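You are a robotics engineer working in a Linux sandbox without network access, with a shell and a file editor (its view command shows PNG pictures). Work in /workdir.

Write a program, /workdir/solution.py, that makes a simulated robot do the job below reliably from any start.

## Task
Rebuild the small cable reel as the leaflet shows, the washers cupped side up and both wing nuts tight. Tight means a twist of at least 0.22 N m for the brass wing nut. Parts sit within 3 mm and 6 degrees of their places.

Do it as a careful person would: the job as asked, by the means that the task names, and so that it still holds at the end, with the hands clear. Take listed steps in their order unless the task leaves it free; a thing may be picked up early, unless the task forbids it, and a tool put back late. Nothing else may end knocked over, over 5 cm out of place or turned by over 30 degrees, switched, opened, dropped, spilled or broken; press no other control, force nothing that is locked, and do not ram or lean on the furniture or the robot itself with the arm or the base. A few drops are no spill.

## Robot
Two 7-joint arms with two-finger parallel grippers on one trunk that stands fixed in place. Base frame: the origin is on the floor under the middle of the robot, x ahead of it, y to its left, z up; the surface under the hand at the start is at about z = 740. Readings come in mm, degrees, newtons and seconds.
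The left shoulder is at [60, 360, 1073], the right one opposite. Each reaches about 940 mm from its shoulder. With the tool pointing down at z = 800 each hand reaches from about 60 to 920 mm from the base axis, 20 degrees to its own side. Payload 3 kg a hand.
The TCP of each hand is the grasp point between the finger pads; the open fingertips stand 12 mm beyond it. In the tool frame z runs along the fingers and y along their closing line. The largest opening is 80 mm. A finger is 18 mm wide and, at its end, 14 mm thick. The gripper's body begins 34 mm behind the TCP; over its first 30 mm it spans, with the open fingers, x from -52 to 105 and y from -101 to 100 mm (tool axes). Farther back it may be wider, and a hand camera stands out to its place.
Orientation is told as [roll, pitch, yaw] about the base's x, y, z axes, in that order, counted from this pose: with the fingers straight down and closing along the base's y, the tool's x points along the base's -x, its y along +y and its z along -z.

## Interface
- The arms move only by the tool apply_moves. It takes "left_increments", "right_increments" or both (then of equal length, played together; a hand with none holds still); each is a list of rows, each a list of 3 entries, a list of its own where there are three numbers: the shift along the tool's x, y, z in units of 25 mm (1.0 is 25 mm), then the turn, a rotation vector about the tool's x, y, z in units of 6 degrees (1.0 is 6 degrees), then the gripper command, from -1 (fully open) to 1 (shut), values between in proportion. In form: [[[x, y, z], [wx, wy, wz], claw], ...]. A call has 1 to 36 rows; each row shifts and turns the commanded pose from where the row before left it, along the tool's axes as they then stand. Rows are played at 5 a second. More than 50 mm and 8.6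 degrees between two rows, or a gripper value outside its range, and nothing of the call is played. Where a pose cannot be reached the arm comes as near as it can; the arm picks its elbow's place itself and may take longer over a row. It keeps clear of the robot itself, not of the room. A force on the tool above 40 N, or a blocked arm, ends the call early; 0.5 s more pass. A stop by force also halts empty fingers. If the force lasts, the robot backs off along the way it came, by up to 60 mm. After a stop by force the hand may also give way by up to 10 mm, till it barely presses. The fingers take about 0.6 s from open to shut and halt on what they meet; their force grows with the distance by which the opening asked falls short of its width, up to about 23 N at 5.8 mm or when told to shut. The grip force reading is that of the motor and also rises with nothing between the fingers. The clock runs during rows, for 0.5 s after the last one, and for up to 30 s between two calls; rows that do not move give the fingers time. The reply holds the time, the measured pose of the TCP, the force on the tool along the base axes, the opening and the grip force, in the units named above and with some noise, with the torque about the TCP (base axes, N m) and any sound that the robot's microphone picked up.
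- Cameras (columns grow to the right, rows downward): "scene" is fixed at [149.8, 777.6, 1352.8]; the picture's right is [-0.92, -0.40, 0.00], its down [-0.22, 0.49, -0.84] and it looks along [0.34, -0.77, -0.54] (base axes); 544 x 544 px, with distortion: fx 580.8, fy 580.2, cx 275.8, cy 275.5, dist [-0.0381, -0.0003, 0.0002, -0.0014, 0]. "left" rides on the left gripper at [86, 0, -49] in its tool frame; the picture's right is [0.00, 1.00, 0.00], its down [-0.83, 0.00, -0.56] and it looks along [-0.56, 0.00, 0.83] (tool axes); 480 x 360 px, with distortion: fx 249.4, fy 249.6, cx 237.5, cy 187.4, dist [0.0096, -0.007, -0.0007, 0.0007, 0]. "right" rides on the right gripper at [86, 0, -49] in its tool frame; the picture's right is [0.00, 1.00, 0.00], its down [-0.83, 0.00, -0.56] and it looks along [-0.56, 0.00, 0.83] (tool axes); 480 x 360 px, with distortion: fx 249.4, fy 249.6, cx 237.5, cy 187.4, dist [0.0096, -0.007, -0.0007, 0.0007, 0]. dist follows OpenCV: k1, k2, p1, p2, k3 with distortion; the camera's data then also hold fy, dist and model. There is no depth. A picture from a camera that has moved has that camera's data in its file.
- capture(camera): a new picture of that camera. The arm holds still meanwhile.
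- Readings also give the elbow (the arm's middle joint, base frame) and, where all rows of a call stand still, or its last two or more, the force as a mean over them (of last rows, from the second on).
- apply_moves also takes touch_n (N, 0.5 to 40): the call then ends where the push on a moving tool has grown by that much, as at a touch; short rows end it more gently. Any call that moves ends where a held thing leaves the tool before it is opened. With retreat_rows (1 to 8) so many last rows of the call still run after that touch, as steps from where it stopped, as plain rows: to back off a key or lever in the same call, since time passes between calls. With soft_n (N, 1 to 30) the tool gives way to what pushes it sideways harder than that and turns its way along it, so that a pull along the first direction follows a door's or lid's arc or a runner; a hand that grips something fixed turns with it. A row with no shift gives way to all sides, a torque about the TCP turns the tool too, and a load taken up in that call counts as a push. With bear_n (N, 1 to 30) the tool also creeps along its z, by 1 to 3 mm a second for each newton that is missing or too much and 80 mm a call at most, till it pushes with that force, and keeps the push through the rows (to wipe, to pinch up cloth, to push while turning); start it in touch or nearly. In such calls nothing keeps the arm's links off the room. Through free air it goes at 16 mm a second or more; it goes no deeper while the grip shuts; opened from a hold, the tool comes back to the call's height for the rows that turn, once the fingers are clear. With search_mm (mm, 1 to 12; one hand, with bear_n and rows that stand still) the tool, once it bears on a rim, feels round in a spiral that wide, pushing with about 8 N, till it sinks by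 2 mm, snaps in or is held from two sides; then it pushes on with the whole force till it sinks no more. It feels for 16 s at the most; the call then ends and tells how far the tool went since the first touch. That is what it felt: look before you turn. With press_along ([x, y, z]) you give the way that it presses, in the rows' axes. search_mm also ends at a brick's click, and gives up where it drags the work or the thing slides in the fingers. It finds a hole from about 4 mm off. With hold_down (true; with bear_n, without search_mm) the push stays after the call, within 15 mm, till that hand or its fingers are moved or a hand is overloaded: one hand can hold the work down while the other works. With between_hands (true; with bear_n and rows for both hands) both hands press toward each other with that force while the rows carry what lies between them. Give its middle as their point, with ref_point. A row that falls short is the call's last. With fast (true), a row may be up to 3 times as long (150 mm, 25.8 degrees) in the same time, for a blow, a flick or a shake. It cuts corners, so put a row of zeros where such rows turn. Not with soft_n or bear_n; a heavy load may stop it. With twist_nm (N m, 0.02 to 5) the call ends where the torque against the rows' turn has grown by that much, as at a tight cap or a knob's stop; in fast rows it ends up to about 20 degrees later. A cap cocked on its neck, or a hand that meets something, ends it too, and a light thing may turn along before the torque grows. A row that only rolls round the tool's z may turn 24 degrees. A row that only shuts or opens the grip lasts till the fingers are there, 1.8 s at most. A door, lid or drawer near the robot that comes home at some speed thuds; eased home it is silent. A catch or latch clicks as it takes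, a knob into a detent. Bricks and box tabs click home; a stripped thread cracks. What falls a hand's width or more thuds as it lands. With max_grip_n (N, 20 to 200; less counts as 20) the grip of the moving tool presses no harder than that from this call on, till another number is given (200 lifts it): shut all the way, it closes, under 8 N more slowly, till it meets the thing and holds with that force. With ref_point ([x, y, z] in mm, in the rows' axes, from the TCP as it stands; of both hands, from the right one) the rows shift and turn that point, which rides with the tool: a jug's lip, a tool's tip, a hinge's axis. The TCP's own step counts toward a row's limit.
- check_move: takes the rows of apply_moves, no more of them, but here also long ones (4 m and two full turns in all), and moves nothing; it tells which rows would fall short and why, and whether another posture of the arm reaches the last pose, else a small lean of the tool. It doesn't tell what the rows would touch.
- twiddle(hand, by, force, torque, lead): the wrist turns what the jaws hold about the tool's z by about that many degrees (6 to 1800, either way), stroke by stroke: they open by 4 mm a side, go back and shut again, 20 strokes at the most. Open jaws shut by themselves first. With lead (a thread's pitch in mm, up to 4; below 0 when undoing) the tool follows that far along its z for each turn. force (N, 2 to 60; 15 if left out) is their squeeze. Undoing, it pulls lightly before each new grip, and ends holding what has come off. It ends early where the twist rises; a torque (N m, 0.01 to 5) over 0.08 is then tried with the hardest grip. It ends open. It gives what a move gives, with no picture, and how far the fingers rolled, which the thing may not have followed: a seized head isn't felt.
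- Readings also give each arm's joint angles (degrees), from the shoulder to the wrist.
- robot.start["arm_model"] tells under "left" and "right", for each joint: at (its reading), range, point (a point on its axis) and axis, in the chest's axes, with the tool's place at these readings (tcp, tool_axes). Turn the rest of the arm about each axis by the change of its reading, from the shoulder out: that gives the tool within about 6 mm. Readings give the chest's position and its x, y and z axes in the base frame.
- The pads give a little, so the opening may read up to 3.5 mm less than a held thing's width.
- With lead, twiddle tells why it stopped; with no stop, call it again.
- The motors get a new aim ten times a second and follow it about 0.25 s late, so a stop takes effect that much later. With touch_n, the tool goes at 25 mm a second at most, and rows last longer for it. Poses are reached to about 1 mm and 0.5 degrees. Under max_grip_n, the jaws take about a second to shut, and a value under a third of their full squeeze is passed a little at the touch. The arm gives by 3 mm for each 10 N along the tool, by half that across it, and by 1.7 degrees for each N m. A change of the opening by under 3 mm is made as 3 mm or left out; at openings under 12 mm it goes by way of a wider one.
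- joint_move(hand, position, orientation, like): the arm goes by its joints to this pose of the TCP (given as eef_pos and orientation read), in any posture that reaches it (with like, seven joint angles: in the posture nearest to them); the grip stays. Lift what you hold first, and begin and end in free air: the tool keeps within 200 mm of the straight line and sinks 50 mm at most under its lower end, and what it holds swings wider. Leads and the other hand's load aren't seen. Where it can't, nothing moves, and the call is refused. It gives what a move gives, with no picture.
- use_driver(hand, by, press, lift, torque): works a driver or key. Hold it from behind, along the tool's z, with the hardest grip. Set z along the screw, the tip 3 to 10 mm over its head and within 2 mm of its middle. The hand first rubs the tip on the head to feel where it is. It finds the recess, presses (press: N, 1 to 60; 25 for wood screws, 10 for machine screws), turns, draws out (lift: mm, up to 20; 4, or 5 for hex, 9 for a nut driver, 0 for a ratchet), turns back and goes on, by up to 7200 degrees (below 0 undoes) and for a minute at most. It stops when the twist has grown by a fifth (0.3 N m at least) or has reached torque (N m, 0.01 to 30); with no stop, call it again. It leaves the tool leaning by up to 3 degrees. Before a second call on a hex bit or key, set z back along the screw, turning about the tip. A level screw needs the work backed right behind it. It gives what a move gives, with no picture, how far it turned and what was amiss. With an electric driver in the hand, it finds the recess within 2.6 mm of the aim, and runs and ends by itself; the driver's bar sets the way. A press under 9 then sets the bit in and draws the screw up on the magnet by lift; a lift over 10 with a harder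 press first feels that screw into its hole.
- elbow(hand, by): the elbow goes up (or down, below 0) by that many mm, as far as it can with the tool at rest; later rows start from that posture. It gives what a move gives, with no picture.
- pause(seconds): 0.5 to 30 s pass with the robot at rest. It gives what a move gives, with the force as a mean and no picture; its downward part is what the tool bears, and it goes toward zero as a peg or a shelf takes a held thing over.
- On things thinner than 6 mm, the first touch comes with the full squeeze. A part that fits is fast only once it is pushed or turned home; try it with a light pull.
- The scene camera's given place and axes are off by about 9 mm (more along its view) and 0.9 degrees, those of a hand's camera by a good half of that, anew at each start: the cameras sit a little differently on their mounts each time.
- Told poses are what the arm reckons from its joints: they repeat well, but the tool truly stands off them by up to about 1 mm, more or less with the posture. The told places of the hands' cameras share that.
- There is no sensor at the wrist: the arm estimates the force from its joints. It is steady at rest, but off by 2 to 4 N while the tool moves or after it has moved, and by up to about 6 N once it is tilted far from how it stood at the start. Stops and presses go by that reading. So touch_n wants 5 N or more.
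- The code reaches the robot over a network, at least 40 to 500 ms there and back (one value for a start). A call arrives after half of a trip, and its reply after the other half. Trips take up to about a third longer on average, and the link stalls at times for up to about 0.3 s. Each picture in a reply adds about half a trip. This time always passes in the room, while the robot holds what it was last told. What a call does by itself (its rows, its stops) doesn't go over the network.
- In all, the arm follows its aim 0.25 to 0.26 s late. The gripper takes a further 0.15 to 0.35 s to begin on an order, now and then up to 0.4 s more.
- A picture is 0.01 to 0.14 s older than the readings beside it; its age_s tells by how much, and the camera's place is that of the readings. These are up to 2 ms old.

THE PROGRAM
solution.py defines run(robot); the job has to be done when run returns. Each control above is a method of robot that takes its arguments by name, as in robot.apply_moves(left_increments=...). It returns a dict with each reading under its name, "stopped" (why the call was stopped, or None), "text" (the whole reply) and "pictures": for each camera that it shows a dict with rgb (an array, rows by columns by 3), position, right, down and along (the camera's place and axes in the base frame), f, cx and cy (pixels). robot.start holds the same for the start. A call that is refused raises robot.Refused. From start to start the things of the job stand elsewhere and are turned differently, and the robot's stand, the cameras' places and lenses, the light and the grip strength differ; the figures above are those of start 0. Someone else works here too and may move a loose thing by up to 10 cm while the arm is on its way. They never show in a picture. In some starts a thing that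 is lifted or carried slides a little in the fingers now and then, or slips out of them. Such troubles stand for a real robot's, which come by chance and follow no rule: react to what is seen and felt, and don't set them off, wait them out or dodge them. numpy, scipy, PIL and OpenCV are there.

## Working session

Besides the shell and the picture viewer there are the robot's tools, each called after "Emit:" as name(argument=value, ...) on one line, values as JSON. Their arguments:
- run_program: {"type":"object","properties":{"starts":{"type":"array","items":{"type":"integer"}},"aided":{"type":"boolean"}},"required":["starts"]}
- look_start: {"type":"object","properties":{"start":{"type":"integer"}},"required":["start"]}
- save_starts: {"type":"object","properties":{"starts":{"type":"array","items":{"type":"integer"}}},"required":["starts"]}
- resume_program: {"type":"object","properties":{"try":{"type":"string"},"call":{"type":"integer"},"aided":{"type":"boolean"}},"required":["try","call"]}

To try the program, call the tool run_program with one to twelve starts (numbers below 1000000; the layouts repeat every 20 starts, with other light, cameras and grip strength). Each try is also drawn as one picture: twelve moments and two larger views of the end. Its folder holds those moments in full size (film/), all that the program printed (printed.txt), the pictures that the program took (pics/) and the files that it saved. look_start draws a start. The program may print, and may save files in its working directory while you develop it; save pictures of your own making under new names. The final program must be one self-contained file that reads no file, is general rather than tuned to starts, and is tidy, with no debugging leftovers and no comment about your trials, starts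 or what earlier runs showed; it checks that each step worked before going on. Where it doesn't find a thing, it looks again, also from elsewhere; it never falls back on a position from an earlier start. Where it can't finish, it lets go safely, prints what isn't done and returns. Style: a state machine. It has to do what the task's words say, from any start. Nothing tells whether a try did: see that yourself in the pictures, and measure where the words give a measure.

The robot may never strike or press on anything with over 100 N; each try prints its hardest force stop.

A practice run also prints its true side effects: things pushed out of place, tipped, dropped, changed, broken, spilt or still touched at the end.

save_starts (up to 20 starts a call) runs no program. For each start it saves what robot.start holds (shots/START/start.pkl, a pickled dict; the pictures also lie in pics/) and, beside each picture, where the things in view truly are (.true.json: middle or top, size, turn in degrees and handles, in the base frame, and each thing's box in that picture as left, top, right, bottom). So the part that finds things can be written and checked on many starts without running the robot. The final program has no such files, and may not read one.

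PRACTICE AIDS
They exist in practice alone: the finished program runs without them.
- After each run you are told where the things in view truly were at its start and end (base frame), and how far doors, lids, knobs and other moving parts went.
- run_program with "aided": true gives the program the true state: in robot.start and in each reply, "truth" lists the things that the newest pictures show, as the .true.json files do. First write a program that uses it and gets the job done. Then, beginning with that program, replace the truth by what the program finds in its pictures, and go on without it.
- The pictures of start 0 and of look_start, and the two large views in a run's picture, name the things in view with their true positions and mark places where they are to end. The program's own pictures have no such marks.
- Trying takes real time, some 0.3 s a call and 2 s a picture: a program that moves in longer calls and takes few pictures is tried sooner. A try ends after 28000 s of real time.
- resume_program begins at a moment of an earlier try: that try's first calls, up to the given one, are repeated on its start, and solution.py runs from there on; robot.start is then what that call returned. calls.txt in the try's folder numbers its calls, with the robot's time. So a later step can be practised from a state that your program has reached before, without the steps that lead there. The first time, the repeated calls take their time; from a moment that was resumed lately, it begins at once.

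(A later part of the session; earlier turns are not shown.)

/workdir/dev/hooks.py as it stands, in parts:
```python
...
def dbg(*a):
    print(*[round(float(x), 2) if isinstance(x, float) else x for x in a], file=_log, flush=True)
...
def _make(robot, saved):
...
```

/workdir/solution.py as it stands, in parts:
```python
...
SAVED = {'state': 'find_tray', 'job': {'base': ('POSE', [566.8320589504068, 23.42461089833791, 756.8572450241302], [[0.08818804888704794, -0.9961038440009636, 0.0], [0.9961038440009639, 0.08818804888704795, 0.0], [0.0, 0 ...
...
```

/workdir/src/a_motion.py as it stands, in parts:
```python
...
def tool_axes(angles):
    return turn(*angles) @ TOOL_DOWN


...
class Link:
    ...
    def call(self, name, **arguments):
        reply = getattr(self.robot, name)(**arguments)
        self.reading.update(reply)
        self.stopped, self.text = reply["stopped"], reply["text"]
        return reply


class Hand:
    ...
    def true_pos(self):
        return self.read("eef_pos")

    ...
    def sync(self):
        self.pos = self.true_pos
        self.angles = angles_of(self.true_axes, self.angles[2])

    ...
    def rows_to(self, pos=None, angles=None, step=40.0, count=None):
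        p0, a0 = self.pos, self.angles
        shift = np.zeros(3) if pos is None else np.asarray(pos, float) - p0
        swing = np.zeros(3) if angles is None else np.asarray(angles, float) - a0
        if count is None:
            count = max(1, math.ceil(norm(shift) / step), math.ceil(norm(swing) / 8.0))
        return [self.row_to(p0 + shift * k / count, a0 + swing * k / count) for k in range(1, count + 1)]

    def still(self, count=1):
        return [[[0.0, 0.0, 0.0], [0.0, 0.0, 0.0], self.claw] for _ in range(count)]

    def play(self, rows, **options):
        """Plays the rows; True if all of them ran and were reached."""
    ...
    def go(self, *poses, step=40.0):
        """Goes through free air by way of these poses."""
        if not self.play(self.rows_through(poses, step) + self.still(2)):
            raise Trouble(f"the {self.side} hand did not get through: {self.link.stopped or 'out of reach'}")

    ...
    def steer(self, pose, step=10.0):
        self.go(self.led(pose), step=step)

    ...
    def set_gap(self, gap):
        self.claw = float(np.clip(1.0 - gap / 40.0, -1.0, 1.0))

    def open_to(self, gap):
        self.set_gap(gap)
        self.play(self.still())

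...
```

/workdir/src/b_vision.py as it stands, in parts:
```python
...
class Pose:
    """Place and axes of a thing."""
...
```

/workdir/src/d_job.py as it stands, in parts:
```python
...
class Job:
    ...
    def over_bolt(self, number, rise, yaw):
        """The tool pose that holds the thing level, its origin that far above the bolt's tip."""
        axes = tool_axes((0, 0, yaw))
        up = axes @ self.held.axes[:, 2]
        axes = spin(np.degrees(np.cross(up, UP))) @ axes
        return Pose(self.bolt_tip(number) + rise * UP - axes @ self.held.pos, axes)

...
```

```bash
cd /workdir && cat src/d_job.py
```

```text
# ---------------------------------------------------------------- the job

BASE_FACE = TABLE + BASE_HEIGHT
BOARD_FACE = TABLE + BOARD_HEIGHT
LOOSE_FACE = TABLE + STAND_HEIGHT + FLANGE_THICKNESS
STAVE_LIFT = BOLT_LENGTH + TENON_LENGTH + 18.0
CLEAR_HEIGHT = BASE_FACE + BOLT_LENGTH + 45.0
TOP_TRAVEL = BASE_FACE + BOLT_LENGTH + FLANGE_THICKNESS + 20.0
FINGER_WIDTH = 18.0
RIM_REACH = math.sqrt(FLANGE_RADIUS ** 2 - 40.0 ** 2)
HAND_OUTLINE = [(x, side * y, -40) for x, y in ((105, 25), (70, 30), (35, 60), (35, 100), (0, 100), (-35, 100), (-52, 50), (-52, 0)) for side in (-1, 1)]
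PEG_ROW, PEG_PLACES, STAND_PLACE = -112.0, (82.0, 30.0, -27.0, -80.0), 45.0
CAMERA_FREEDOM = (6, 6, 6, 1, 1, 1)
REST = {"left": Pose((420, 340, 1030), TOOL_DOWN), "right": Pose((420, -330, 1030), TOOL_DOWN)}
LOOKOUTS = {"left": [(550, 170), (600, 0), (550, 330), (720, 150), (420, 50)],
            "right": [(550, -270), (700, -270), (430, -300), (550, -100)]}


def rim_grip(direction, lean):
    """The pose, on a flange, of an open hand whose fingers lie against the rim; it leans outward that much."""
    axes = tool_axes((0, -lean, direction + 180))
    return Pose(RIM_REACH * toward(direction) - FLANGE_THICKNESS * UP - axes @ (-FINGER_WIDTH / 2, 0, 7.0), axes)


class Job:
    def __init__(self, robot):
        self.link = Link(robot)
        self.left, self.right = Hand(self.link, "left"), Hand(self.link, "right")
        self.base = self.top = self.rack = None
        self.filled = []
        self.taken = []
        self.washers_on, self.nuts_on = [], []

    def lookouts(self, hand):
        for x, y in LOOKOUTS[hand.side]:
            yield hand.look_at(vec(x, y, TABLE), 436, 0, 20)

    def rest(self, hand):
        hand.travel(REST[hand.side], CLEAR_HEIGHT + 60)

    def calibrate(self, hand, flange, first_view, stations):
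        """Corrects where the hand's camera is thought to sit, from several views of a flange."""
        bearing = hand.bearing(flange.pos)
        views = [first_view] + [hand.look_at(flange.pos, distance, bearing + yaw, slant) for yaw, slant, distance in stations]
        flange, share = fit(Flange(), views, flange, (20, 20, 10, 0, 0, 10), (14, 10, 6, 3, 2, 1.5), camera_freedom=CAMERA_FREEDOM)
        if share < 0.55:
            hand.camera_fix = np.zeros(6)
            raise Trouble(f"the views of the {hand.side} camera do not agree")
        return flange, views

    def find_top(self):
        for view in self.lookouts(self.right):
            top = find_flange(view, vec(600, -250, LOOSE_FACE))
            if top:
                break
        else:
            raise Trouble("the loose flange is not to be seen")
        top, views = self.calibrate(self.right, top, view, ((-30, 15, 240), (30, 42, 260), (140, 22, 230)))
        top = along_holes(views[1:], top)
        self.top, share = fit(Flange(holes=True), views, top, (20, 20, 10, 0, 0, 10), (2, 1.5), camera_freedom=CAMERA_FREEDOM)
        dbg("top", self.top.pos, self.top.yaw, share, self.right.camera_fix)
        self.rest(self.right)
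        return "find_base"

    def find_base(self):
        for view in self.lookouts(self.left):
            base = find_flange(view, vec(600, 50, BASE_FACE))
            if base:
                break
        else:
            raise Trouble("the bolted flange is not to be seen")
        base, views = self.calibrate(self.left, base, view, ((-140, 22, 260), (-20, 42, 290), (30, 15, 270)))
        base = along_bolts(views[1:], base)
        self.base, share = fit(Flange(), views, base, (20, 20, 10, 0, 0, 10), (2, 1.5), bolt_blocks(base), CAMERA_FREEDOM)
        dbg("base", self.base.pos, self.base.yaw, share, self.left.camera_fix)
        return "find_rack"

    def find_rack(self):
        for x, y in ((550, 300), (700, 280), (430, 280), (550, 170)):
            view = self.left.look_at(vec(x, y, TABLE), 400, 0, 20)
            self.rack = find_stave_board(view, vec(x, y, self.base.pos[2] - BASE_HEIGHT + BOARD_HEIGHT), range(6))
            if self.rack:
                dbg("rack", self.rack.pos, self.rack.yaw)
                return "take_stave"
        raise Trouble("the stave board is not to be seen")

    def reel_blocks(self, base=None):
        base = base or self.base
        return bolt_blocks(base) + [b for k in self.filled for b in stave_blocks(slot_pose(base, k))]

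    def sight_base(self, views, more_blocks=()):
        model = Flange([k for k in range(6) if k not in self.filled])
        base, share = fit(model, views, self.base, (6, 6, 0.5, 0, 0, 4), (5, 3, 2, 1.5), self.reel_blocks() + list(more_blocks))
        dbg("  base seen", base.pos - self.base.pos, round(base.yaw - self.base.yaw, 2), round(share, 2))
        if share < 0.5:
            raise Trouble("the reel is not where it was")
        self.base = base

    def plan_stave(self, stave, slot):
        """The stave's pose, turned as suits best, and the tool's pose on it."""
        plans = []
        for yaw, bother in ((180, 0), (0, 12)):
            for pitch in (0, -8, 8, -15, 15):
                place = (0, 0, STAVE_BODY + 15.0) if pitch else (4.5, 0, STAVE_BODY)
                grip = Pose(place, tool_axes((0, pitch, yaw)))
                for turned in (stave, stave.turned(180)):
                    ends = [end @ grip for end in (turned, slot)]
                    cost = bother + 1.5 * abs(pitch) + sum(self.left.strain(end, end.raised(STAVE_LIFT)) for end in ends)
                    plans.append((cost + 0.03 * abs(wrap((turned @ grip).yaw - 180)), turned, grip))
        return min(plans, key=lambda plan: plan[0])[1:]

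    def take_stave(self):
        hand = self.left
        places = rack_poses(self.rack)
        left_over = [k for k in range(6) if k not in self.taken]
        number = left_over[0]
        stave, grip = self.plan_stave(places[number], slot_pose(self.base, len(self.filled)))
        self.width = TENON_WIDTH if grip.pos[2] > STAVE_BODY + 5 else STAVE_WIDTH
        hand.set_gap(self.width + 9)
        hand.travel((stave @ grip).raised(50), CLEAR_HEIGHT)
        view = hand.look()
        others = [b for k in left_over[1:] for b in stave_blocks(places[k])]
        seen, share = fit(Stave(True), [view], stave, (3, 3, 0.7, 0, 0, 0.5), (8, 4, 2, 1.5), others)
        dbg("  stave seen", stave.into(seen.pos), round(wrap(seen.yaw - stave.yaw), 2), round(share, 2))
        if share < 0.45:
            raise Trouble("the stave is not where it was")
        hand.steer((seen @ grip).raised(26))
        if not hand.feel(seen @ grip, 5.0):
            raise Trouble("the fingers met something beside the stave")
        hand.open_to(0)
        if abs(hand.gap - self.width + 1.5) > 3:
            raise Trouble("the stave is not in the fingers")
        self.held = hand.tool.inverse() @ seen
        self.taken.append(number)
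        hand.go(hand.aim.raised(16), step=8)
        return "set_stave"

    def sight_held_stave(self, view):
        stave, share = fit(Stave(False), [view], view.tool @ self.held, (5, 1.0, 4, 0.5, 4, 0.4), (8, 4, 2, 1.5), self.reel_blocks())
        held = view.tool.inverse() @ stave
        dbg("  held seen", self.held.into(held.pos), rotvec_of(self.held.axes.T @ held.axes), round(share, 2))
        if share > 0.4:
            self.held = held

    def set_stave(self):
        hand, number = self.left, len(self.filled)

        def seat():
            return slot_pose(self.base, number) @ self.held.inverse()

        height = seat().pos[2] + STAVE_LIFT
        hand.travel(seat().at(height), height)
        for rise in (TENON_LENGTH + 14, TENON_LENGTH + 7):
            view = hand.look()
            self.sight_base([view], stave_blocks(view.tool @ self.held))
            self.sight_held_stave(view)
            hand.go(seat().at(hand.pos[2]), seat().raised(rise), step=25) if rise > 20 else hand.steer(seat().raised(rise))
        dbg("  off", slot_pose(self.base, number).into((hand.tool @ self.held).pos))
        hand.steer(seat().raised(TENON_LENGTH + 1.5))
        dbg("  off", slot_pose(self.base, number).into((hand.tool @ self.held).pos))
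        hand.feel(seat().raised(-1.0), 3.0, 12.0)
        short = hand.true_pos[2] - seat().pos[2]
        dbg("  short", short, slot_pose(self.base, number).into((hand.tool @ self.held).pos))
        if short > 2.0:
            raise Trouble("the stave did not go into its slot")
        hand.open_to(self.width + 8)
        hand.go(hand.aim.raised(60), step=20)
        self.filled.append(number)
        view = hand.look()
        slot = slot_pose(self.base, number)
        seen, share = fit(Stave(True), [view], slot, (2, 2, 3, 2, 2, 3), (4, 2, 1.5))
        dbg("  placed seen", slot.into(seen.pos), rotvec_of(slot.axes.T @ seen.axes), round(share, 2))
        return "take_stave" if len(self.filled) < 6 else "take_top"

    def plan_top(self):
        """The hands' poses on the flange, and by how much it is turned against the bolted one."""
        def cost(hand, grip, seat):
            ends = [self.top @ grip, seat @ grip]
            lifted = [end.raised(TOP_TRAVEL - flange.pos[2]) for end, flange in zip(ends, (self.top, seat))]
            outline = ends[0].out([(105, 25, -40), (105, -25, -40), (35, 100, -40), (35, -100, -40), (35, 60, -40), (35, -60, -40)])
            crowding = max(0.0, 92.0 - np.linalg.norm(outline[:, :2] - self.base.pos[:2], axis=1).min())
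            swing = hand.angles_for(ends[1])[2] - hand.angles_for(ends[0])[2]
            wound = abs(swing - wrap(seat.yaw - self.top.yaw)) > 90
            return hand.strain(*ends, *lifted) + 6.0 * crowding + 1000.0 * wound

        def nearness(grips, flange):
            wrists = [(flange @ grip).out((0, 0, -WRIST_BEHIND))[:2] for grip in grips]
            return min(off_segment(wrists[0], SHOULDER["right"][:2], wrists[1]), off_segment(wrists[1], SHOULDER["left"][:2], wrists[0]))

        plans = []
        for half_turn in (0, 180):
            seat = self.base.raised(STAVE_BODY + FLANGE_THICKNESS).turned(half_turn)
            for direction in range(0, 360, 5):
                sides = [(flange.yaw + direction + 90) % 360 - 90 for flange in (self.top, seat)]
                if not all(10 <= side <= 170 for side in sides):
                    continue
                choices = [[(cost(hand, rim_grip(direction + side, lean), seat) + abs(lean - 8), rim_grip(direction + side, lean), lean) for lean in (0, 8, 16, 24)]
                           for hand, side in ((self.left, 0), (self.right, 180))]
                for (left_cost, left, a), (right_cost, right, b) in itertools.product(*choices):
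                    near = min(nearness((left, right), flange) for flange in (self.top, seat))
                    plans.append((left_cost + right_cost + 1.5 * max(0.0, 230.0 - near), (left, right), half_turn, np.round(sides), a, b, round(near), round(left_cost), round(right_cost)))
        best = min(plans, key=lambda plan: plan[0])
        dbg("  top plan", best[0], best[2:])
        return best[1:3]

    def sight_top(self, views, guess, freedom=(6, 6, 1, 0, 0, 4)):
        top, share = fit(Flange(holes=True), views, guess, freedom, (5, 3, 2, 1.5))
        dbg("  top seen", top.pos - guess.pos, rotvec_of(top.axes @ guess.axes.T), round(share, 2))
        return top

    def take_top(self):
        hands = (self.left, self.right)
        self.sight_base([self.left.look_at(self.base.pos, 280, self.left.bearing(self.base.pos), 15, CLEAR_HEIGHT)])
        grips, self.half_turn = self.plan_top()
        pair = Pair(hands, grips, self.top.at(TOP_TRAVEL + 20))
        pair.spread = 12.0
        for hand, tool in zip(hands, pair.tools(pair.aim, pair.spread)):
            hand.set_gap(80)
            hand.travel(tool, tool.pos[2] + 30)
        views = [hand.look() for hand in hands]
        self.sight_top(views[:1], self.top)
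        self.top = self.sight_top(views[1:], self.top)
        pair.carry(self.top.at(pair.aim.pos[2]), self.top.raised(25), step=25)
        pair.carry(self.top, step=5, touch_n=8)
        views = [hand.look() for hand in hands]
        for spread in (2, 0, -1, -2, -3):
            pair.carry(self.top, spread=spread, step=3)
        pair.carry(self.top.raised(15), step=5)
        for hand in hands:
            self.sight_top([hand.look()], pair.aim, (3, 3, 3, 2, 2, 2))
        seat = self.base.raised(STAVE_BODY + FLANGE_THICKNESS).turned(self.half_turn)
        pair.carry(self.top.at(TOP_TRAVEL))
        pair.carry(Pose((self.top.pos + seat.pos) / 2, yaw=self.top.yaw + wrap(seat.yaw - self.top.yaw) / 2).at(TOP_TRAVEL))
        pair.carry(seat.at(TOP_TRAVEL))
        for hand in hands:
            self.sight_top([hand.look()], pair.aim, (3, 3, 3, 2, 2, 2))
        pair.carry(seat.raised(34), step=5)
        for hand in hands:
            self.sight_top([hand.look()], pair.aim, (3, 3, 3, 2, 2, 2))
        for rise in (30, 27, 24, 20, 15, 10, 5, 0):
            pair.carry(seat.raised(rise), step=2)
        for hand in hands:
            hand.look()
        pair.carry(seat, spread=12, step=4)
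        pair.carry(seat.raised(80), step=20)
        for hand in hands:
            self.sight_top([hand.look()], seat, (3, 3, 3, 2, 2, 2))
        self.stand = self.top
        return "find_tray"

    # ------------------------------------------------------------ washers

    def find_tray(self):
        hand = self.right
        self.rest(self.left)
        middle = at_height(self.stand.pos, BOARD_FACE)
        view = hand.look_at(middle - 50 * toward(hand.bearing(middle)), 330, hand.bearing(middle), 15, CLEAR_HEIGHT + 40)
        for guess in find_boards(view, middle, 200.0):
            tray, share = fit(Board(), [view], guess, LYING_FLAT, (8, 4, 2, 1.5))
            dbg("  tray", tray.pos, tray.yaw, share, tray.into(middle))
            if share > 0.6:
                self.tray = tray if tray.into(middle)[0] > 0 else tray.turned(180)
                return "take_washer"
        raise Trouble("the flange board is not to be seen")

    def crowding(self, tool):
        """How far the hand in this pose comes too near to the reel."""
        outline = tool.out(HAND_OUTLINE)
        return max(0.0, FLANGE_RADIUS + 12.0 - np.linalg.norm(outline[:, :2] - self.base.pos[:2], axis=1).min())

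    def upright_tool(self, hand, point, yaws, liked):
        """Of the poses at the point with the fingers down and one of these yaws, the handiest."""
        tools = [Pose(point, tool_axes((0, 0, yaw))) for yaw in yaws]
        return min(tools, key=lambda tool: hand.strain(tool) + 5.0 * self.crowding(tool) + 0.1 * abs(wrap(tool.yaw + 180 - liked)))

    def take_washer(self):
        hand = self.right
        pegs = self.tray.out((PEG_ROW, 55, 15))
        view = hand.look_at(pegs, 230, hand.easy_yaw(pegs), 20, CLEAR_HEIGHT)
        washers = find_washers(view, pegs, 140.0)
        dbg("  washers", [w.pos for w in washers])
        if not washers:
            raise Trouble("no washer is to be seen")
        washer = max(washers, key=lambda w: norm(w.pos - self.base.pos))
        tool = self.upright_tool(hand, washer.pos + 4.0 * UP, self.tray.yaw + np.array([-110, -90, -70, 70, 90, 110]), hand.easy_yaw(washer.pos))
        hand.set_gap(2 * WASHER_RADIUS + 10)
        hand.travel(tool.raised(35), CLEAR_HEIGHT)
        washer, share = fit(Washer(), [hand.look()], washer, (5, 5, 3, 0, 0, 0), (10, 5, 2, 1.5))
        dbg("  washer seen", washer.pos, share)
        tool = Pose(washer.pos + 4.0 * UP, tool.axes)
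        hand.steer(tool.raised(14))
        if not hand.feel(tool):
            raise Trouble("the fingers met something beside the washer")
        hand.open_to(0)
        self.held = hand.tool.inverse() @ washer
        hand.go(hand.aim.raised(25), step=10)
        self.sight_held_washer(hand.look())
        return "set_washer"

    def sight_held_washer(self, view):
        washer, share = fit(Washer(), [view], view.tool @ self.held, (2, 2, 2, 4, 4, 0), (5, 3, 2, 1.5))
        held = view.tool.inverse() @ washer
        dbg("  held washer", held.pos, held.axes[:, 2], share)
        if share > 0.5:
            self.held = held

    def sight_reel(self, view, blocks=()):
        reel = self.base.raised(STAVE_BODY + FLANGE_THICKNESS)
        seen, share = fit(Flange(), [view], reel, (6, 6, 1, 0, 0, 4), (8, 4, 2, 1.5), bolt_blocks(self.base) + list(blocks))
        dbg("  reel seen", seen.pos - reel.pos, wrap(seen.yaw - reel.yaw), share)
        if share < 0.5:
            raise Trouble("the reel is not where it was")
        self.base = seen.raised(-STAVE_BODY - FLANGE_THICKNESS)

    def bolt_tip(self, number):
        return bolt_pose(self.base, number).pos + BOLT_LENGTH * UP

    def over_bolt(self, number, rise, yaw):
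        """The tool pose that holds the thing level, its origin that far above the bolt's tip."""
        axes = tool_axes((0, 0, yaw))
        up = axes @ self.held.axes[:, 2]
        axes = spin(np.degrees(np.cross(up, UP))) @ axes
        return Pose(self.bolt_tip(number) + rise * UP - axes @ self.held.pos, axes)

    def set_washer(self):
        hand, number = self.right, len(self.washers_on)
        yaw = hand.bearing(self.base.pos) + 15
        hand.travel(self.over_bolt(number, 40, yaw), CLEAR_HEIGHT)
        view = hand.look()
        self.sight_held_washer(view)
        self.sight_reel(view, [block(view.tool @ self.held, (-19, -19, -5), (19, 19, 1))])
        for rise in (18, 8):
            hand.steer(self.over_bolt(number, rise, yaw))
        hand.feel(self.over_bolt(number, -7, yaw), 2.0, 6.0)
        dbg("  washer off", (hand.tool @ self.held).pos - self.bolt_tip(number))
        self.sight_held_washer(hand.look())
        hand.open_to(2 * WASHER_RADIUS + 10)
        hand.go(hand.aim.raised(45), step=15)
        place = Pose(self.bolt_tip(number) - 12 * UP)
        washer, share = fit(Washer(), [hand.look()], place, (2, 2, 2, 4, 4, 0), (5, 3, 2, 1.5), bolt_blocks(self.base))
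        dbg("  washer placed", washer.pos - place.pos, washer.tilt, share)
        self.washers_on.append(number)
        return "take_washer" if len(self.washers_on) < 2 else "find_nut"

    # ------------------------------------------------------------ wing nuts

    def ground(self, points, others=()):
        """The height of what lies under these points."""
        local = self.tray.into(points)
        x, y = local[..., 0], local[..., 1]
        height = np.where((np.abs(x) < 151.5) & (np.abs(y) < 111.5), 0.0, -BOARD_HEIGHT)
        for peg in PEG_PLACES:
            height = np.where(np.hypot(x - PEG_ROW, y - peg) < 7.0, 15.0, height)
        height = np.where(np.hypot(x - STAND_PLACE, y) < 44.0, STAND_HEIGHT - BOARD_HEIGHT, height) + self.tray.pos[2]
        for other in others:
            height = np.where(np.linalg.norm(points[..., :2] - other[:2], axis=-1) < 20.0, np.maximum(height, other[2] + 14.0), height)
        return height

    def find_nut(self):
        hand = self.right
        middle = self.tray.out((-90, -50, 8))
        view = hand.look_at(middle, 260, hand.easy_yaw(middle), 15, CLEAR_HEIGHT)
        self.nut_places = [view.on_level(pixel, middle[2]) for pixel, _ in brass_patches(view, 60)]
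        self.nut_places = [p for p in self.nut_places if norm(p - middle) < 160]
        dbg("  nuts", self.nut_places)
        self.nut_places.sort(key=lambda p: -p[0])
        self.nut_place = self.nut_places.pop(0)
        return "take_nut"

    def nut_grips(self, nut):
        """Ways to take the nut from above: cost, tool pose, width and whether it is held by the tips of its wings."""
        ways = [((-19.3, 0, WING_TIP_HEIGHT), (19.3, 0, WING_TIP_HEIGHT), (0, -4, 4), True)]
        if nut.tilt > 30:
            ways += [((0, 0, 0), (0, 0, 15.5), (0,), False)]
            ways += [((side * 20.3, 0, 14.2), (side * 12.0, 0, 20.4), (0,), False) for side in (-1, 1)]
        x, y = np.meshgrid(np.linspace(-9, 9, 7), np.linspace(1.0, 18.5, 7))
        grips = []
        for kind, (a, b, offsets, by_tips) in enumerate(ways):
            a, b = nut.out(a), nut.out(b)
            width = norm((b - a)[:2])
            for flip, offset in itertools.product((90, -90), offsets):
                tool = Pose((a + b) / 2, tool_axes((0, 0, heading(b - a) + flip))) @ Pose((offset, 0, 0))
                soles = np.concatenate([tool.out(np.stack([x, side * (y + width / 2), 0 * x], -1)) for side in (-1, 1)])
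                floor, lowest = self.ground(soles, self.nut_places).max(), min(a[2], b[2])
                tool = tool.at(max(floor, lowest - 10.0) + FINGERTIP)
                depth = min(lowest - floor, 6.0)
                turns_up = nut.tilt < 30 or (by_tips and tool.axes[:, 0] @ nut.axes[:, 2] > 0)
                cost = (0, 45, 40, 40)[kind] + 15 * (not turns_up) + 2 * abs(offset) - 3 * depth + 300 * (depth < 0.8)
                grips.append((cost + self.right.strain(tool) + 5.0 * self.crowding(tool), tool, width, turns_up, kind, depth))
        return sorted(grips, key=lambda grip: grip[0])

    def take_nut(self):
        hand, place = self.right, self.nut_place
        easy = hand.easy_yaw(place)
        views = [hand.look_at(place, 150, easy + yaw, 30, place[2] + 70) for yaw in (-45, 45)]
        nut = find_nut(views, place)
        cost, tool, width, turns_up, kind, depth = self.nut_grips(nut)[0]
        dbg("  nut grip", cost, tool.pos, width, turns_up, kind, depth)
        hand.set_gap(width + 9)
        hand.travel(tool.raised(32), place[2] + 70)
        view = hand.look()
        seen, misfit = fit_nut([Silhouette(view, nut.out(NUT_MIDDLE), 10.0)], nut, (1, 1, 1, 2, 2, 2))
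        dbg("  nut seen", seen.pos - nut.pos, misfit)
        tool = tool.shifted(at_height(seen.out(NUT_MIDDLE) - nut.out(NUT_MIDDLE), 0))
        hand.steer(tool.raised(18))
        hand.steer(tool.raised(8)) if depth < 4 else None
        hand.feel(tool.raised(-2.0 if depth < 4 else 0.7), 1.5 if depth < 4 else 3.0, 5.0)
        dbg("  down", hand.true_pos - tool.pos)
        hand.open_to(0)
        self.held = hand.tool.inverse() @ seen
        hand.go(hand.aim.raised(20), step=10)
        self.sight_held_nut(hand.look())
        return "set_nut" if nut.tilt < 30 else "stand_nut"

    def sight_held_nut(self, view):
        guess = view.tool @ self.held
        nut, misfit = fit_nut([Silhouette(view, guess.out(NUT_MIDDLE), 15.0)], guess, (2, 2, 2, 8, 8, 8))
        self.held = view.tool.inverse() @ nut
        dbg("  held nut", self.held.pos, self.held.axes[:, 2], self.held.axes[:, 0], misfit)

    def stand_nut(self):
        hand = self.right
        top = self.tray.out((STAND_PLACE, 0, STAND_HEIGHT - BOARD_HEIGHT))
        axes = tool_axes((0, 76, hand.bearing(top) + 160))
        foot = (Pose((0, 0, 0), axes) @ self.held).out(np.vstack(NUT_PARTS))[:, 2].min()
        tool = Pose(at_height(top - axes @ self.held.pos, top[2] - foot), axes)
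        hand.go(hand.aim.at(top[2] + 70), Pose(tool.pos + 50 * UP, tool_axes((0, 0, hand.bearing(top) + 160))), tool.raised(50), tool.raised(8), step=25)
        self.sight_held_nut(hand.look())
        hand.feel(tool.raised(-3), 1.5, 5.0)
        dbg("  down", hand.true_pos - tool.pos)
        hand.look()
        hand.open_to(NUT_SPAN + 12)
        hand.look()
        hand.go(hand.aim.raised(55), step=15)
        self.nut_place = top + NUT_MIDDLE
        return "take_nut"

    def set_nut(self):
        hand, number = self.right, len(self.nuts_on)
        yaw = hand.easy_yaw(self.base.pos) + 90
        hand.travel(self.over_bolt(number, 28, yaw), CLEAR_HEIGHT + 10)
        view = hand.look()
        self.sight_held_nut(view)
        self.sight_reel(view, [block(view.tool @ self.held, (-20, -9, -1), (20, 9, 22))])
        for rise in (12, 4):
            hand.steer(self.over_bolt(number, rise, yaw))
        hand.feel(self.over_bolt(number, -5, yaw), 1.0, 5.0)
        dbg("  nut off", (hand.tool @ self.held).pos - self.bolt_tip(number))
        self.sight_held_nut(hand.look())
        return None
```

```bash
cd /workdir && cat dev/build.sh dev/hooks.py dev/main.py dev/lg.sh dev/off.py dev/vm.py
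```

```text
#!/bin/bash
# usage: build.sh [stop_state] [state file] [extra dev file]
cd /workdir
{ cat src/*.py dev/hooks.py; echo "STOP_AT = '${1}'"; if [ -n "$2" ]; then echo "SAVED = $(cat $2)"; else echo "SAVED = None"; fi; cat dev/main.py; [ -n "$3" ] && cat $3; } > solution.py
python3 -m py_compile solution.py && echo built

import pickle as _pk
_log = open('log.txt', 'w')
def dbg(*a):
    print(*[round(float(x), 2) if isinstance(x, float) else x for x in a], file=_log, flush=True)
np.set_printoptions(precision=2, suppress=True, linewidth=200)
_call = Link.call
_n = [0]
def _logged(self, name, **a):
    r = _call(self, name, **a)
    _n[0] += 1
    if name == 'capture':
        pic = dict(r['pictures'][a['camera']])
        rd = {k: v for k, v in self.reading.items() if k not in ('pictures', 'arm_model', 'text')}
        h = getattr(_job[0], a['camera'], None) if _job else None
        _pk.dump({'pic': pic, 'reading': rd, 'side': a['camera'], 'fix': h and h.camera_fix, 'mount': h and (h.mount.pos, h.mount.axes)}, open(f'v{_n[0]:03d}.pkl', 'wb'))
        dbg(f'   #{_n[0]} capture {a["camera"]}')
    elif name != 'check_move':
        for s in ('left', 'right'):
            if f'{s}_increments' in a or a.get('hand') == s or name == 'pause':
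                g = lambda k: self.reading[f'{s}_{k}']
                opt = {k: (np.round(v, 1).tolist() if isinstance(v, list) else v) for k, v in a.items() if 'increments' not in k}
                dbg(f'   #{_n[0]} t{self.reading["clock"]} {name[:5]} {s[0]} n{len(a.get(s + "_increments", []))} p{g("eef_pos")} o{g("orientation")} F{g("ft_force")} T{g("torque")} g{g("finger_gap")}/{g("grasp_force")} j{[round(x) for x in g("joint angles")]} e{[round(x) for x in g("elbow")]}'.replace(', ', ','), opt or '')
        for l in r['text'].split('\n'):
            if not l.startswith(('left_', 'right_', 'clock', 'chest', 'left joints allow', 'right joints allow', 'truth')): dbg('      >>', l[:400])
    return r
Link.call = _logged
_job = []
def truth(link, name):
    return [t for t in link.reading['truth'] if name in t['name']]
def _flat(x):
    if isinstance(x, Pose): return ('POSE', x.pos.tolist(), x.axes.tolist())
    if isinstance(x, np.ndarray): return ('ARR', x.tolist())
    if isinstance(x, (list, tuple)): return [_flat(y) for y in x]
    if isinstance(x, dict): return {k: _flat(y) for k, y in x.items()}
    if isinstance(x, (np.floating, np.integer, np.bool_)): return x.item()
    return x
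def _unflat(x):
    if isinstance(x, tuple) and x[0] == 'POSE': return Pose(x[1], x[2])
    if isinstance(x, tuple) and x[0] == 'ARR': return np.array(x[1])
    if isinstance(x, list): return [_unflat(y) for y in x]
    if isinstance(x, dict): return {k: _unflat(y) for k, y in x.items()}
    return x
def _note(job, state):
    dbg('STATE', state, 'after call', _n[0])
    d = {k: v for k, v in job.__dict__.items() if k not in ('link', 'left', 'right')}
    hs = {s: {k: v for k, v in getattr(job, s).__dict__.items() if k != 'link'} for s in ('left', 'right')}
    open(f'state{_n[0]:03d}.txt', 'w').write(repr(_flat({'state': state, 'job': d, 'hands': hs, 'n': _n[0]})))
def _make(robot, saved):
    if not saved:
        job = Job(robot); _job.append(job); return job, None
    saved = _unflat(saved)
    robot.start['pictures'] = {s: dict(position=[0, 0, 0], right=[1, 0, 0], down=[0, 1, 0], along=[0, 0, 1]) for s in ('left', 'right')}
    job = Job(robot); job.__dict__.update(saved['job'])
    for s in ('left', 'right'): getattr(job, s).__dict__.update(saved['hands'][s])
    _n[0] = saved['n']; _job.append(job)
    return job, saved['state']
def run(robot):
    job, state = _make(robot, SAVED)
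    state = state or "find_top"
    while state and state != STOP_AT:
        _note(job, state)
        try:
            state = getattr(job, state)()
        except Trouble as t:
            dbg('TROUBLE', t); print('TROUBLE', state, t); job.left.look(); job.right.look()
            return
    _note(job, state)
#!/bin/bash
# usage: lg.sh run  -> notes only
grep -vE "^   #" /workdir/runs/$1/log.txt | cut -c1-${2:-170}
import glob, pickle, json, re, sys, time, os
for _f in sorted(glob.glob('/workdir/src/*.py')): exec(compile(open(_f).read(), _f, 'exec'))
np.set_printoptions(precision=2, suppress=True, linewidth=200)
class FakeHand:
    def __init__(s, run, side):
        s.side = side; s.camera_fix = np.zeros(6); s.gap = 80
        s.mount = Pose(CAMERA_PLACE, np.array([[0, 1, 0], [-.827, 0, -.562], [-.562, 0, .827]]).T)
        s.mount.axes = camera_pose(dict(position=[0,0,0], right=s.mount.axes[:,0], down=s.mount.axes[:,1], along=s.mount.axes[:,2])).axes
        s.mount.pos = vec(85.5, 0, -48.6)
_hands = {}
def lv(run, n):
    d = pickle.load(open(f'/workdir/runs/{run}/v{n:03d}.pkl', 'rb'))
    h = _hands.setdefault((run, d['side']), FakeHand(run, d['side'])); h.gap = d['reading'][d['side'] + '_finger_gap']
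    if d.get('fix') is not None: h.camera_fix = d['fix'].copy(); h.mount = Pose(*d['mount'])
    h.true_pos = np.array(d['reading'][d['side'] + '_eef_pos'])
    v = View(d['pic'], h); v.reading = d['reading']; v.raw = d['pic']['rgb']; return v
def tr(start, name):
    return [t for t in json.load(open(f'/workdir/shots/{start % 20}/pics/000_scene.true.json'))['things'] if name in t['name']]
def draw(v, items, sc=2.0, crop=None):
    im = cv2.resize(v.raw[..., ::-1], None, fx=sc, fy=sc, interpolation=cv2.INTER_CUBIC)
    allq = []
    for model, pose, col in items:
        P = pose.out(model.outline(pose.into(v.camera.pos))[:, :3]) if hasattr(model, 'outline') else pose.out(model)
        for q in v.project(P[v.sees(P)]):
            allq.append(q); cv2.circle(im, tuple(int(round(x)) for x in ((q + .5) * sc - .5) * 16), 12, col, -1, cv2.LINE_AA, 4)
    if crop and allq:
        c = (np.mean(allq, 0) * sc).astype(int); im = cv2.copyMakeBorder(im, crop, crop, crop, crop, 0)[c[1]:c[1] + 2 * crop, c[0]:c[0] + 2 * crop]
    return np.ascontiguousarray(im[::-1, ::-1])
def mont(ims, cols, out='/workdir/m.png'):
    h = max(i.shape[0] for i in ims); w = max(i.shape[1] for i in ims)
    ims = [cv2.copyMakeBorder(i, 0, h - i.shape[0], 0, w - i.shape[1], 0) for i in ims]
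    while len(ims) % cols: ims.append(ims[0] * 0)
    cv2.imwrite(out, np.vstack([np.hstack(ims[i:i + cols]) for i in range(0, len(ims), cols)]))
RED, GRN = (0, 0, 255), (0, 255, 0)
import sys,cv2,numpy as np,pickle
# usage: vm.py out cols scale v-files...   (pictures turned by 180 degrees)
out,cols,sc=sys.argv[1],int(sys.argv[2]),float(sys.argv[3])
ims=[]
for f in sys.argv[4:]:
    b=None
    if ':' in f: f,b=f.split(':')
    d=pickle.load(open(f,'rb')); im=d['pic']['rgb'][...,::-1]
    if d['side']!='scene': im=im[::-1,::-1]
    if b: x0,y0,x1,y1=map(int,b.split(',')); im=im[y0:y1,x0:x1]
    im=cv2.resize(im,None,fx=sc,fy=sc,interpolation=cv2.INTER_CUBIC if sc>1 else cv2.INTER_AREA)
    cv2.putText(im,'/'.join(f.split('/')[-2:])[:-4],(3,12),0,0.45,(0,0,255),1)
    ims.append(im)
h=max(i.shape[0] for i in ims);w=max(i.shape[1] for i in ims)
ims=[cv2.copyMakeBorder(i,0,h-i.shape[0],0,w-i.shape[1],0) for i in ims]
while len(ims)%cols: ims.append(ims[0]*0)
cv2.imwrite(out,np.vstack([np.hstack(ims[i:i+cols]) for i in range(0,len(ims),cols)]))
```

```bash
cd /workdir && tail -30 runs/015_start1/log.txt | cut -c1-260; cat runs/015_start1/state251.txt | cut -c1-3000; ls start0 start0/pics
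```

```text
   #234 t414.5 apply r n6 p[597.8,-234.1,858.5] o[-0.1,75.9,173.1] F[-0.9,1.7,1.3] T[-0.15,0.08,-0.22] g50.2/0.1 j[21,21,0,142,-149,61,-9] e[240,-292,1337] 
STATE take_nut after call 234
   #235 t420.3 apply r n25 p[605.7,-233.4,868.4] o[0.1,4.1,13.1] F[-0.1,-0.6,0.3] T[0.01,0.02,-0.01] g50.2/0.0 j[6,21,7,122,-4,41,3] e[249,-331,1338] 
   #236 capture right
   #237 t424.4 apply r n14 p[597.7,-228.2,868.8] o[-0.5,4.3,103.3] F[-0.5,0.6,-0.2] T[-0.07,-0.12,-0.02] g50.2/0.0 j[-5,20,19,126,-18,36,-75] e[243,-349,1343] 
   #238 capture right
  nut found [ 598.42 -233.85  793.52] 0.51 66.04 -0.01 0.033837084
  nut grip -16.36 [ 598.42 -233.8   801.37] 38.6 True 0 6.0
   #239 t429.7 apply r n19 p[598.6,-233.7,833.0] o[0.2,-0.2,-23.9] F[-0.1,-1.7,0.4] T[0.12,-0.1,0.01] g47.3/0.1 j[12,23,1,127,-1,30,38] e[256,-316,1331] 
   #240 capture right
  nut seen [-0.69  0.16  0.56] 0.032036364
   #241 t431.8 apply r n4 p[597.5,-234.2,820.2] o[-0.2,0.0,-23.9] F[0.6,0.2,-0.1] T[0.02,0.11,-0.04] g47.3/0.0 j[12,25,1,126,-1,29,38] e[263,-314,1325] 
   #242 t434.0 apply r n7 p[598.1,-233.4,801.6] o[-0.2,0.0,-23.9] F[-0.3,-1.6,0.7] T[0.1,-0.01,0.16] g47.3/0.0 j[12,28,1,126,-1,27,38] e[274,-311,1315] {'touch_n': 5.0}
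  down [0.28 0.34 0.23]
   #243 t435.9 apply r n1 p[598.1,-233.6,801.5] o[0.2,-0.2,-23.9] F[0.4,-0.7,0.4] T[-0.06,0.13,0.01] g37.6/36.8 j[12,28,1,126,-1,26,38] e[274,-312,1315] 
   #244 t437.6 apply r n4 p[597.2,-233.0,821.5] o[0.2,-0.2,-23.9] F[0.1,-0.1,-1.2] T[-0.04,-0.04,-0.08] g37.6/37.2 j[12,25,1,127,-1,28,38] e[262,-315,1326] 
   #245 capture right
  held nut [ 0.03  0.27 17.85] [ 0.01 -0.   -1.  ] [-0.01  1.   -0.  ] 0.036512505
STATE set_nut after call 245
   #246 t445.0 apply r n31 p[569.6,57.4,911.2] o[-0.2,0.5,172.2] F[0.3,-0.7,1.9] T[-0.05,0.02,0.08] g37.6/36.5 j[10,34,34,101,-24,51,-118] e[283,-275,1296] 
   #247 capture right
  held nut [-1.58  0.39 17.97] [ 0.08 -0.   -1.  ] [-0.  1. -0.] 0.05468679
  reel seen [ 0.37 -0.36 -0.14] -0.08 0.87
   #248 t447.1 apply r n4 p[570.9,57.3,896.6] o[-0.4,4.6,172.1] F[-0.1,-0.2,0.4] T[-0.09,-0.03,-0.08] g37.6/36.8 j[12,34,31,104,-28,46,-115] e[281,-270,1296] 
   #249 t448.5 apply r n3 p[571.4,56.8,887.7] o[-0.1,5.0,171.6] F[0.8,0.9,0.8] T[-0.23,0.11,0.12] g37.6/36.6 j[12,35,30,104,-29,46,-114] e[284,-268,1292] 
   #250 t451.1 apply r n9 p[570.3,56.8,878.6] o[-0.1,5.0,172.1] F[-0.4,0.4,1.1] T[-0.13,-0.07,0.12] g37.6/36.4 j[13,35,30,104,-30,45,-114] e[287,-267,1289] {'touch_n': 5.0}
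  nut off [-0.56 -0.19 -5.19]
   #251 capture right
  held nut [-2.07  0.38 18.58] [ 0.07 -0.   -1.  ] [-0.  1. -0.] 0.07938413
STATE None after call 251
{'state': None, 'job': {'base': ('POSE', [568.0311875345075, 22.749064600677748, 756.7478104339365], [[0.08152644168501136, -0.9966711791288944, 0.0], [0.9966711791288947, 0.08152644168501136, 0.0], [0.0, 0.0, 0.9999999999999994]]), 'top': ('POSE', [598.7362343939199, -234.65071294597803, 796.0852655467288], [[-0.13579080803163182, -0.9907375315663156, 0.0], [0.9907375315663154, -0.1357908080316317, 0.0], [0.0, 0.0, 0.9999999999999998]]), 'rack': ('POSE', [548.5882415205737, 319.1571114944634, 748.5578412685867], [[0.9779979997793439, -0.20861426707586997, 0.0], [0.20861426707586997, 0.9779979997793439, 0.0], [0.0, 0.0, 0.9999999999999999]]), 'filled': [0, 1, 2, 3, 4, 5], 'taken': [0, 1, 2, 3, 4, 5], 'washers_on': [0, 1], 'nuts_on': [], 'width': 46.0, 'held': ('POSE', [-2.0749001953527113, 0.3830326098028536, 18.57618086824334], [[-0.00021302573743972947, 0.9977051039825839, 0.06770878899472206], [0.9999893506255259, 0.0005246806292751273, -0.004585122220452269], [-0.004610125331746328, 0.06770709118942965, -0.997694590817795]]), 'half_turn': 0, 'stand': ('POSE', [598.7362343939199, -234.65071294597803, 796.0852655467288], [[-0.13579080803163182, -0.9907375315663156, 0.0], [0.9907375315663154, -0.1357908080316317, 0.0], [0.0, 0.0, 0.9999999999999998]]), 'tray': ('POSE', [554.6976058135716, -241.17690265707046, 749.0], [[0.9907589401591663, -0.13563451807959953, 0.0], [0.13563451807959953, 0.9907589401591663, 0.0], [0.0, 0.0, 0.9999999999999999]]), 'nut_places': [('ARR', [461.8781131708017, -295.45961451641443, 757.0])], 'nut_place': ('ARR', [599.2817581207341, -235.07334934348847, 794.0])}, 'hands': {'left': {'side': 'left',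 'camera_fix': ('ARR', [0.08510601331868833, 2.079737942348001, -0.1808333606809564, -0.5599013586096029, 0.24757363696197646, -0.6414288283784537]), 'angles': ('ARR', [0.0, 0.0, -1.4210854715202004e-14]), 'claw': -1.0, 'pos': ('ARR', [420.0, 340.0, 1030.0]), 'mount': ('POSE', [86.70143874391141, 0.7486786598985873, -48.799999999999955], [[0.0005053994266201666, -0.8272031392877947, -0.5619027593132443], [0.9999997569888927, 0.0006878946704920133, -0.00011323903660017105], [0.0004802016000319852, -0.561902565533688, 0.8272032859298147]])}, 'right': {'side': 'right', 'camera_fix': ('ARR', [-2.2359284343967984, -1.9185685023495382, 4.756900277737278, -0.17373104857165142, 0.1730105690950034, -0.34480944448940615]), 'angles': ('ARR', [0.014065852866492673, 4.742752310208252, 172.24637659214966]), 'claw': 1.0, 'pos': ('ARR', [571.1026973981924, 56.602462472387415, 878.6091320326332]), 'mount': ('POSE', [86.40000000000009, -0.29999999999998295, -48.700000000000045], [[0.0008597741930770719, -0.8265946830085963, -0.5627970245215012], [0.9999987958504676, 0.001437779959267317, -0.0005840260299278253], [0.0012919310940691898, -0.5627958446992185, 0.8265949238310993]])}}, 'n': 251}
start0:
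pics

start0/pics:
000_left.json
000_left.png
000_right.json
000_right.png
000_scene.json
000_scene.png
```

View /workdir/start0/pics/000_scene.png

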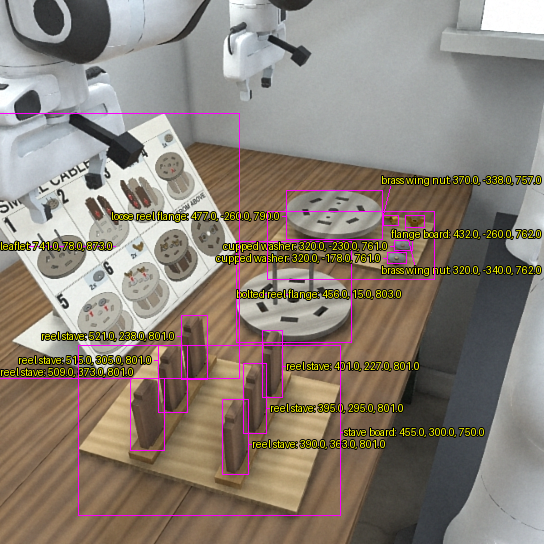

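```bash
cd /workdir && cat > dev/s1.py <<'EOF'
def tt(job, name='wing nut'):
    r = job.link.call('capture', camera='right')
    for t in r['truth']:
        if name in t['name'] or 'flange' in t['name'] or 'washer' in t['name']: dbg('   T', {k: v for k, v in t.items() if k not in ('box','size')})
def run(robot):
    job, state = _make(robot, SAVED)
    h = job.right
    job.held = Pose((0, 0.3, 17.85), np.array([[0, 1, 0], [1, 0, 0], [0, 0, -1.0]]))
    h.steer(job.over_bolt(0, -4, 172))
    tt(job)
    for k in range(4):
        job.link.call('twiddle', hand='right', by=1080, force=20, torque=0.3, lead=1.25)
        tt(job)
EOF
dev/build.sh "" runs/015_start1/state251.txt dev/s1.py
```

```text
built
```

Emit:
resume_program(try="015_start1", call=251, aided=true)

```text
start 1: the program ran to its end; ended at 686 s after 10 calls; force stops 0; side effects: none; picture: runs/016_start1/film.png
truly, at the start (base frame, mm): bolted reel flange middle [568.0, 23.0, 803.0], turned -95.0 degrees; reel stave middle [476.0, 373.0, 801.0], turned 12.0 degrees; reel stave middle [491.0, 307.0, 801.0], turned 12.0 degrees; reel stave middle [505.0, 240.0, 801.0], turned 12.0 degrees; reel stave middle [594.0, 398.0, 801.0], turned 12.0 degrees; reel stave middle [608.0, 332.0, 801.0], turned 12.0 degrees; reel stave middle [622.0, 265.0, 801.0], turned 12.0 degrees; loose reel flange middle [599.0, -234.0, 790.0], turned -82.0 degrees; cupped washer middle [432.0, -174.0, 761.0], turned -82.0 degrees; cupped washer middle [439.0, -225.0, 761.0], turned -82.0 degrees; brass wing nut middle [463.0, -297.0, 757.0], turned -34.0 degrees; brass wing nut middle [525.0, -340.0, 757.0], turned 143.0 degrees; stave board middle [549.0, 319.0, 750.0], turned -78.0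 degrees; leaflet middle [854.0, -38.0, 873.0], turned -91.0 degrees; flange board middle [554.0, -240.0, 762.0], turned -82.0 degrees
truly, at the end (base frame, mm): bolted reel flange middle [534.0, 54.0, 803.0], turned -178.0 degrees; reel stave middle [503.0, 103.0, 797.0], turned -57.0 degrees; reel stave middle [561.0, 106.0, 797.0], turned -117.0 degrees; reel stave middle [592.0, 57.0, 797.0], turned -178.0 degrees; reel stave middle [565.0, 5.0, 797.0], turned 122.0 degrees; reel stave middle [507.0, 3.0, 797.0], turned 63.0 degrees; reel stave middle [477.0, 51.0, 797.0], turned -177.0 degrees; loose reel flange middle [534.0, 54.0, 843.0], turned -177.0 degrees; cupped washer middle [500.0, 53.0, 851.0], turned 169.0 degrees; cupped washer middle [568.0, 56.0, 851.0], turned 169.0 degrees; brass wing nut middle [463.0, -298.0, 757.0], turned -31.0 degrees; brass wing nut middle [568.0, 56.0, 861.0], turned -135.0 degrees; stave board middle [549.0, 319.0, 750.0], turned -78.0 degrees; leaflet middle [854.0, -38.0, 873.0], turned -91.0 degrees; flange board middle [555.0, -241.0, 762.0], turned -82.0 degrees
```

```bash
cd /workdir && cut -c1-330 runs/016_start1/log.txt | grep -v "loose reel\|flange board\|cupped"
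```

```text
   #252 t453.0 apply r n3 p[571.1,56.9,879.7] o[-0.2,0.0,172.2] F[-0.1,-1.0,-0.3] T[0.02,-0.12,-0.12] g37.6/36.6 j[11,37,32,101,-25,49,-118] e[295,-271,1282] 
   #253 capture right
   T {'name': 'bolted reel flange', 'centre': [567.0, 23.0, 803.0], 'yaw': -95.0, 'tilt': 0, 'foot_top_z': [740.0, 866.0]}
   T {'name': 'brass wing nut', 'centre': [463.0, -298.0, 757.0], 'yaw': -31.0, 'tilt': 90, 'foot_top_z': [743.0, 770.0]}
   T {'name': 'brass wing nut', 'centre': [570.0, 57.0, 872.0], 'yaw': -98.0, 'tilt': 0, 'foot_top_z': [862.0, 883.0]}
   #254 t520.8 twidd r n0 p[570.9,57.2,875.8] o[0.2,0.1,-8.5] F[-0.3,-0.5,0.4] T[-0.05,-0.12,-0.08] g58.1/0.1 j[40,33,0,102,1,45,47] e[245,-207,1294] {'hand': 'right', 'by': 1080, 'force': 20, 'torque': 0.3, 'lead': 1.25}
      >> fingers rolled: 1080.0
      >> strokes: 7
   #255 capture right
   T {'name': 'bolted reel flange', 'centre': [567.0, 24.0, 803.0], 'yaw': -96.0, 'tilt': 0, 'foot_top_z': [740.0, 866.0]}
   T {'name': 'brass wing nut', 'centre': [463.0, -298.0, 757.0], 'yaw': -31.0, 'tilt': 90, 'foot_top_z': [743.0, 770.0]}
   T {'name': 'brass wing nut', 'centre': [571.0, 57.0, 866.0], 'yaw': -98.0, 'tilt': 0, 'foot_top_z': [855.0, 876.0]}
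   #256 t587.6 twidd r n0 p[570.7,57.6,872.6] o[0.7,0.3,-88.7] F[0.1,-0.3,-0.2] T[0.13,-0.07,-0.06] g58.1/0.0 j[56,34,-19,102,15,45,119] e[217,-172,1289] {'hand': 'right', 'by': 1080, 'force': 20, 'torque': 0.3, 'lead': 1.25}
      >> fingers rolled: 980.0
      >> strokes: 6
   #257 capture right
   T {'name': 'bolted reel flange', 'centre': [567.0, 24.0, 803.0], 'yaw': -96.0, 'tilt': 0, 'foot_top_z': [740.0, 866.0]}
   T {'name': 'brass wing nut', 'centre': [463.0, -298.0, 757.0], 'yaw': -31.0, 'tilt': 90, 'foot_top_z': [743.0, 770.0]}
   T {'name': 'brass wing nut', 'centre': [570.0, 58.0, 862.0], 'yaw': 2.0, 'tilt': 0, 'foot_top_z': [852.0, 873.0]}
   #258 t640.7 twidd r n0 p[570.3,56.8,869.3] o[-1.2,-0.7,89.0] F[-0.3,0.0,0.8] T[0.1,0.04,0.12] g14.1/36.9 j[24,34,16,103,-14,43,-41] e[271,-239,1291] {'hand': 'right', 'by': 1080, 'force': 20, 'torque': 0.3, 'lead': 1.25}
      >> fingers rolled: 363.0
      >> strokes: 4
      >> stopped: the grip shut on nothing
   #259 capture right
   T {'name': 'bolted reel flange', 'centre': [561.0, 24.0, 803.0], 'yaw': -105.0, 'tilt': 0, 'foot_top_z': [740.0, 866.0]}
   T {'name': 'brass wing nut', 'centre': [463.0, -298.0, 757.0], 'yaw': -31.0, 'tilt': 90, 'foot_top_z': [743.0, 770.0]}
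   T {'name': 'brass wing nut', 'centre': [570.0, 57.0, 861.0], 'yaw': -64.0, 'tilt': 0, 'foot_top_z': [851.0, 871.0]}
   #260 t685.5 twidd r n0 p[569.0,56.5,869.6] o[-1.3,-0.9,68.0] F[-0.2,0.1,-0.1] T[0.03,-0.1,0.02] g44.0/0.0 j[29,33,11,104,-10,43,-22] e[262,-229,1293] {'hand': 'right', 'by': 1080, 'force': 20, 'torque': 0.3, 'lead': 1.25}
      >> fingers rolled: 382.0
      >> strokes: 5
      >> stopped: the twist at the wrist rose to the torque asked for
   #261 capture right
   T {'name': 'bolted reel flange', 'centre': [534.0, 54.0, 803.0], 'yaw': -178.0, 'tilt': 0, 'foot_top_z': [740.0, 866.0]}
   T {'name': 'brass wing nut', 'centre': [463.0, -298.0, 757.0], 'yaw': -31.0, 'tilt': 90, 'foot_top_z': [743.0, 770.0]}
   T {'name': 'brass wing nut', 'centre': [568.0, 56.0, 861.0], 'yaw': -135.0, 'tilt': 0, 'foot_top_z': [851.0, 871.0]}
```

```bash
cd /workdir && cat > dev/s2.py <<'EOF'
def tt(job):
    r = job.link.call('capture', camera='right')
    dbg('   T', [(t['name'][:6], t['centre'], t['yaw']) for t in r['truth'] if ('wing nut' in t['name'] and t['centre'][2] > 800) or 'bolted' in t['name']])
def run(robot):
    job, state = _make(robot, SAVED)
    h = job.right
    h.angles[2] = -88; h.sync(); h.set_gap(52)
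    h.go(Pose((570.3, 57.6, 869.5), tool_axes((0, 0, 92))))
    tt(job)
    h.open_to(0)
    job.link.call('pause', seconds=1)
    h.play(h.still(10), bear_n=20)
    tt(job)
    h.sync()
    for k in range(16):
        h.play(h.rows_to(angles=h.angles - (0, 0, 12), count=3) + h.still(3), bear_n=20)
        h.pos[2] = h.true_pos[2]
        tt(job)
EOF
dev/build.sh "" runs/015_start1/state251.txt dev/s2.py
```

```text
built
```

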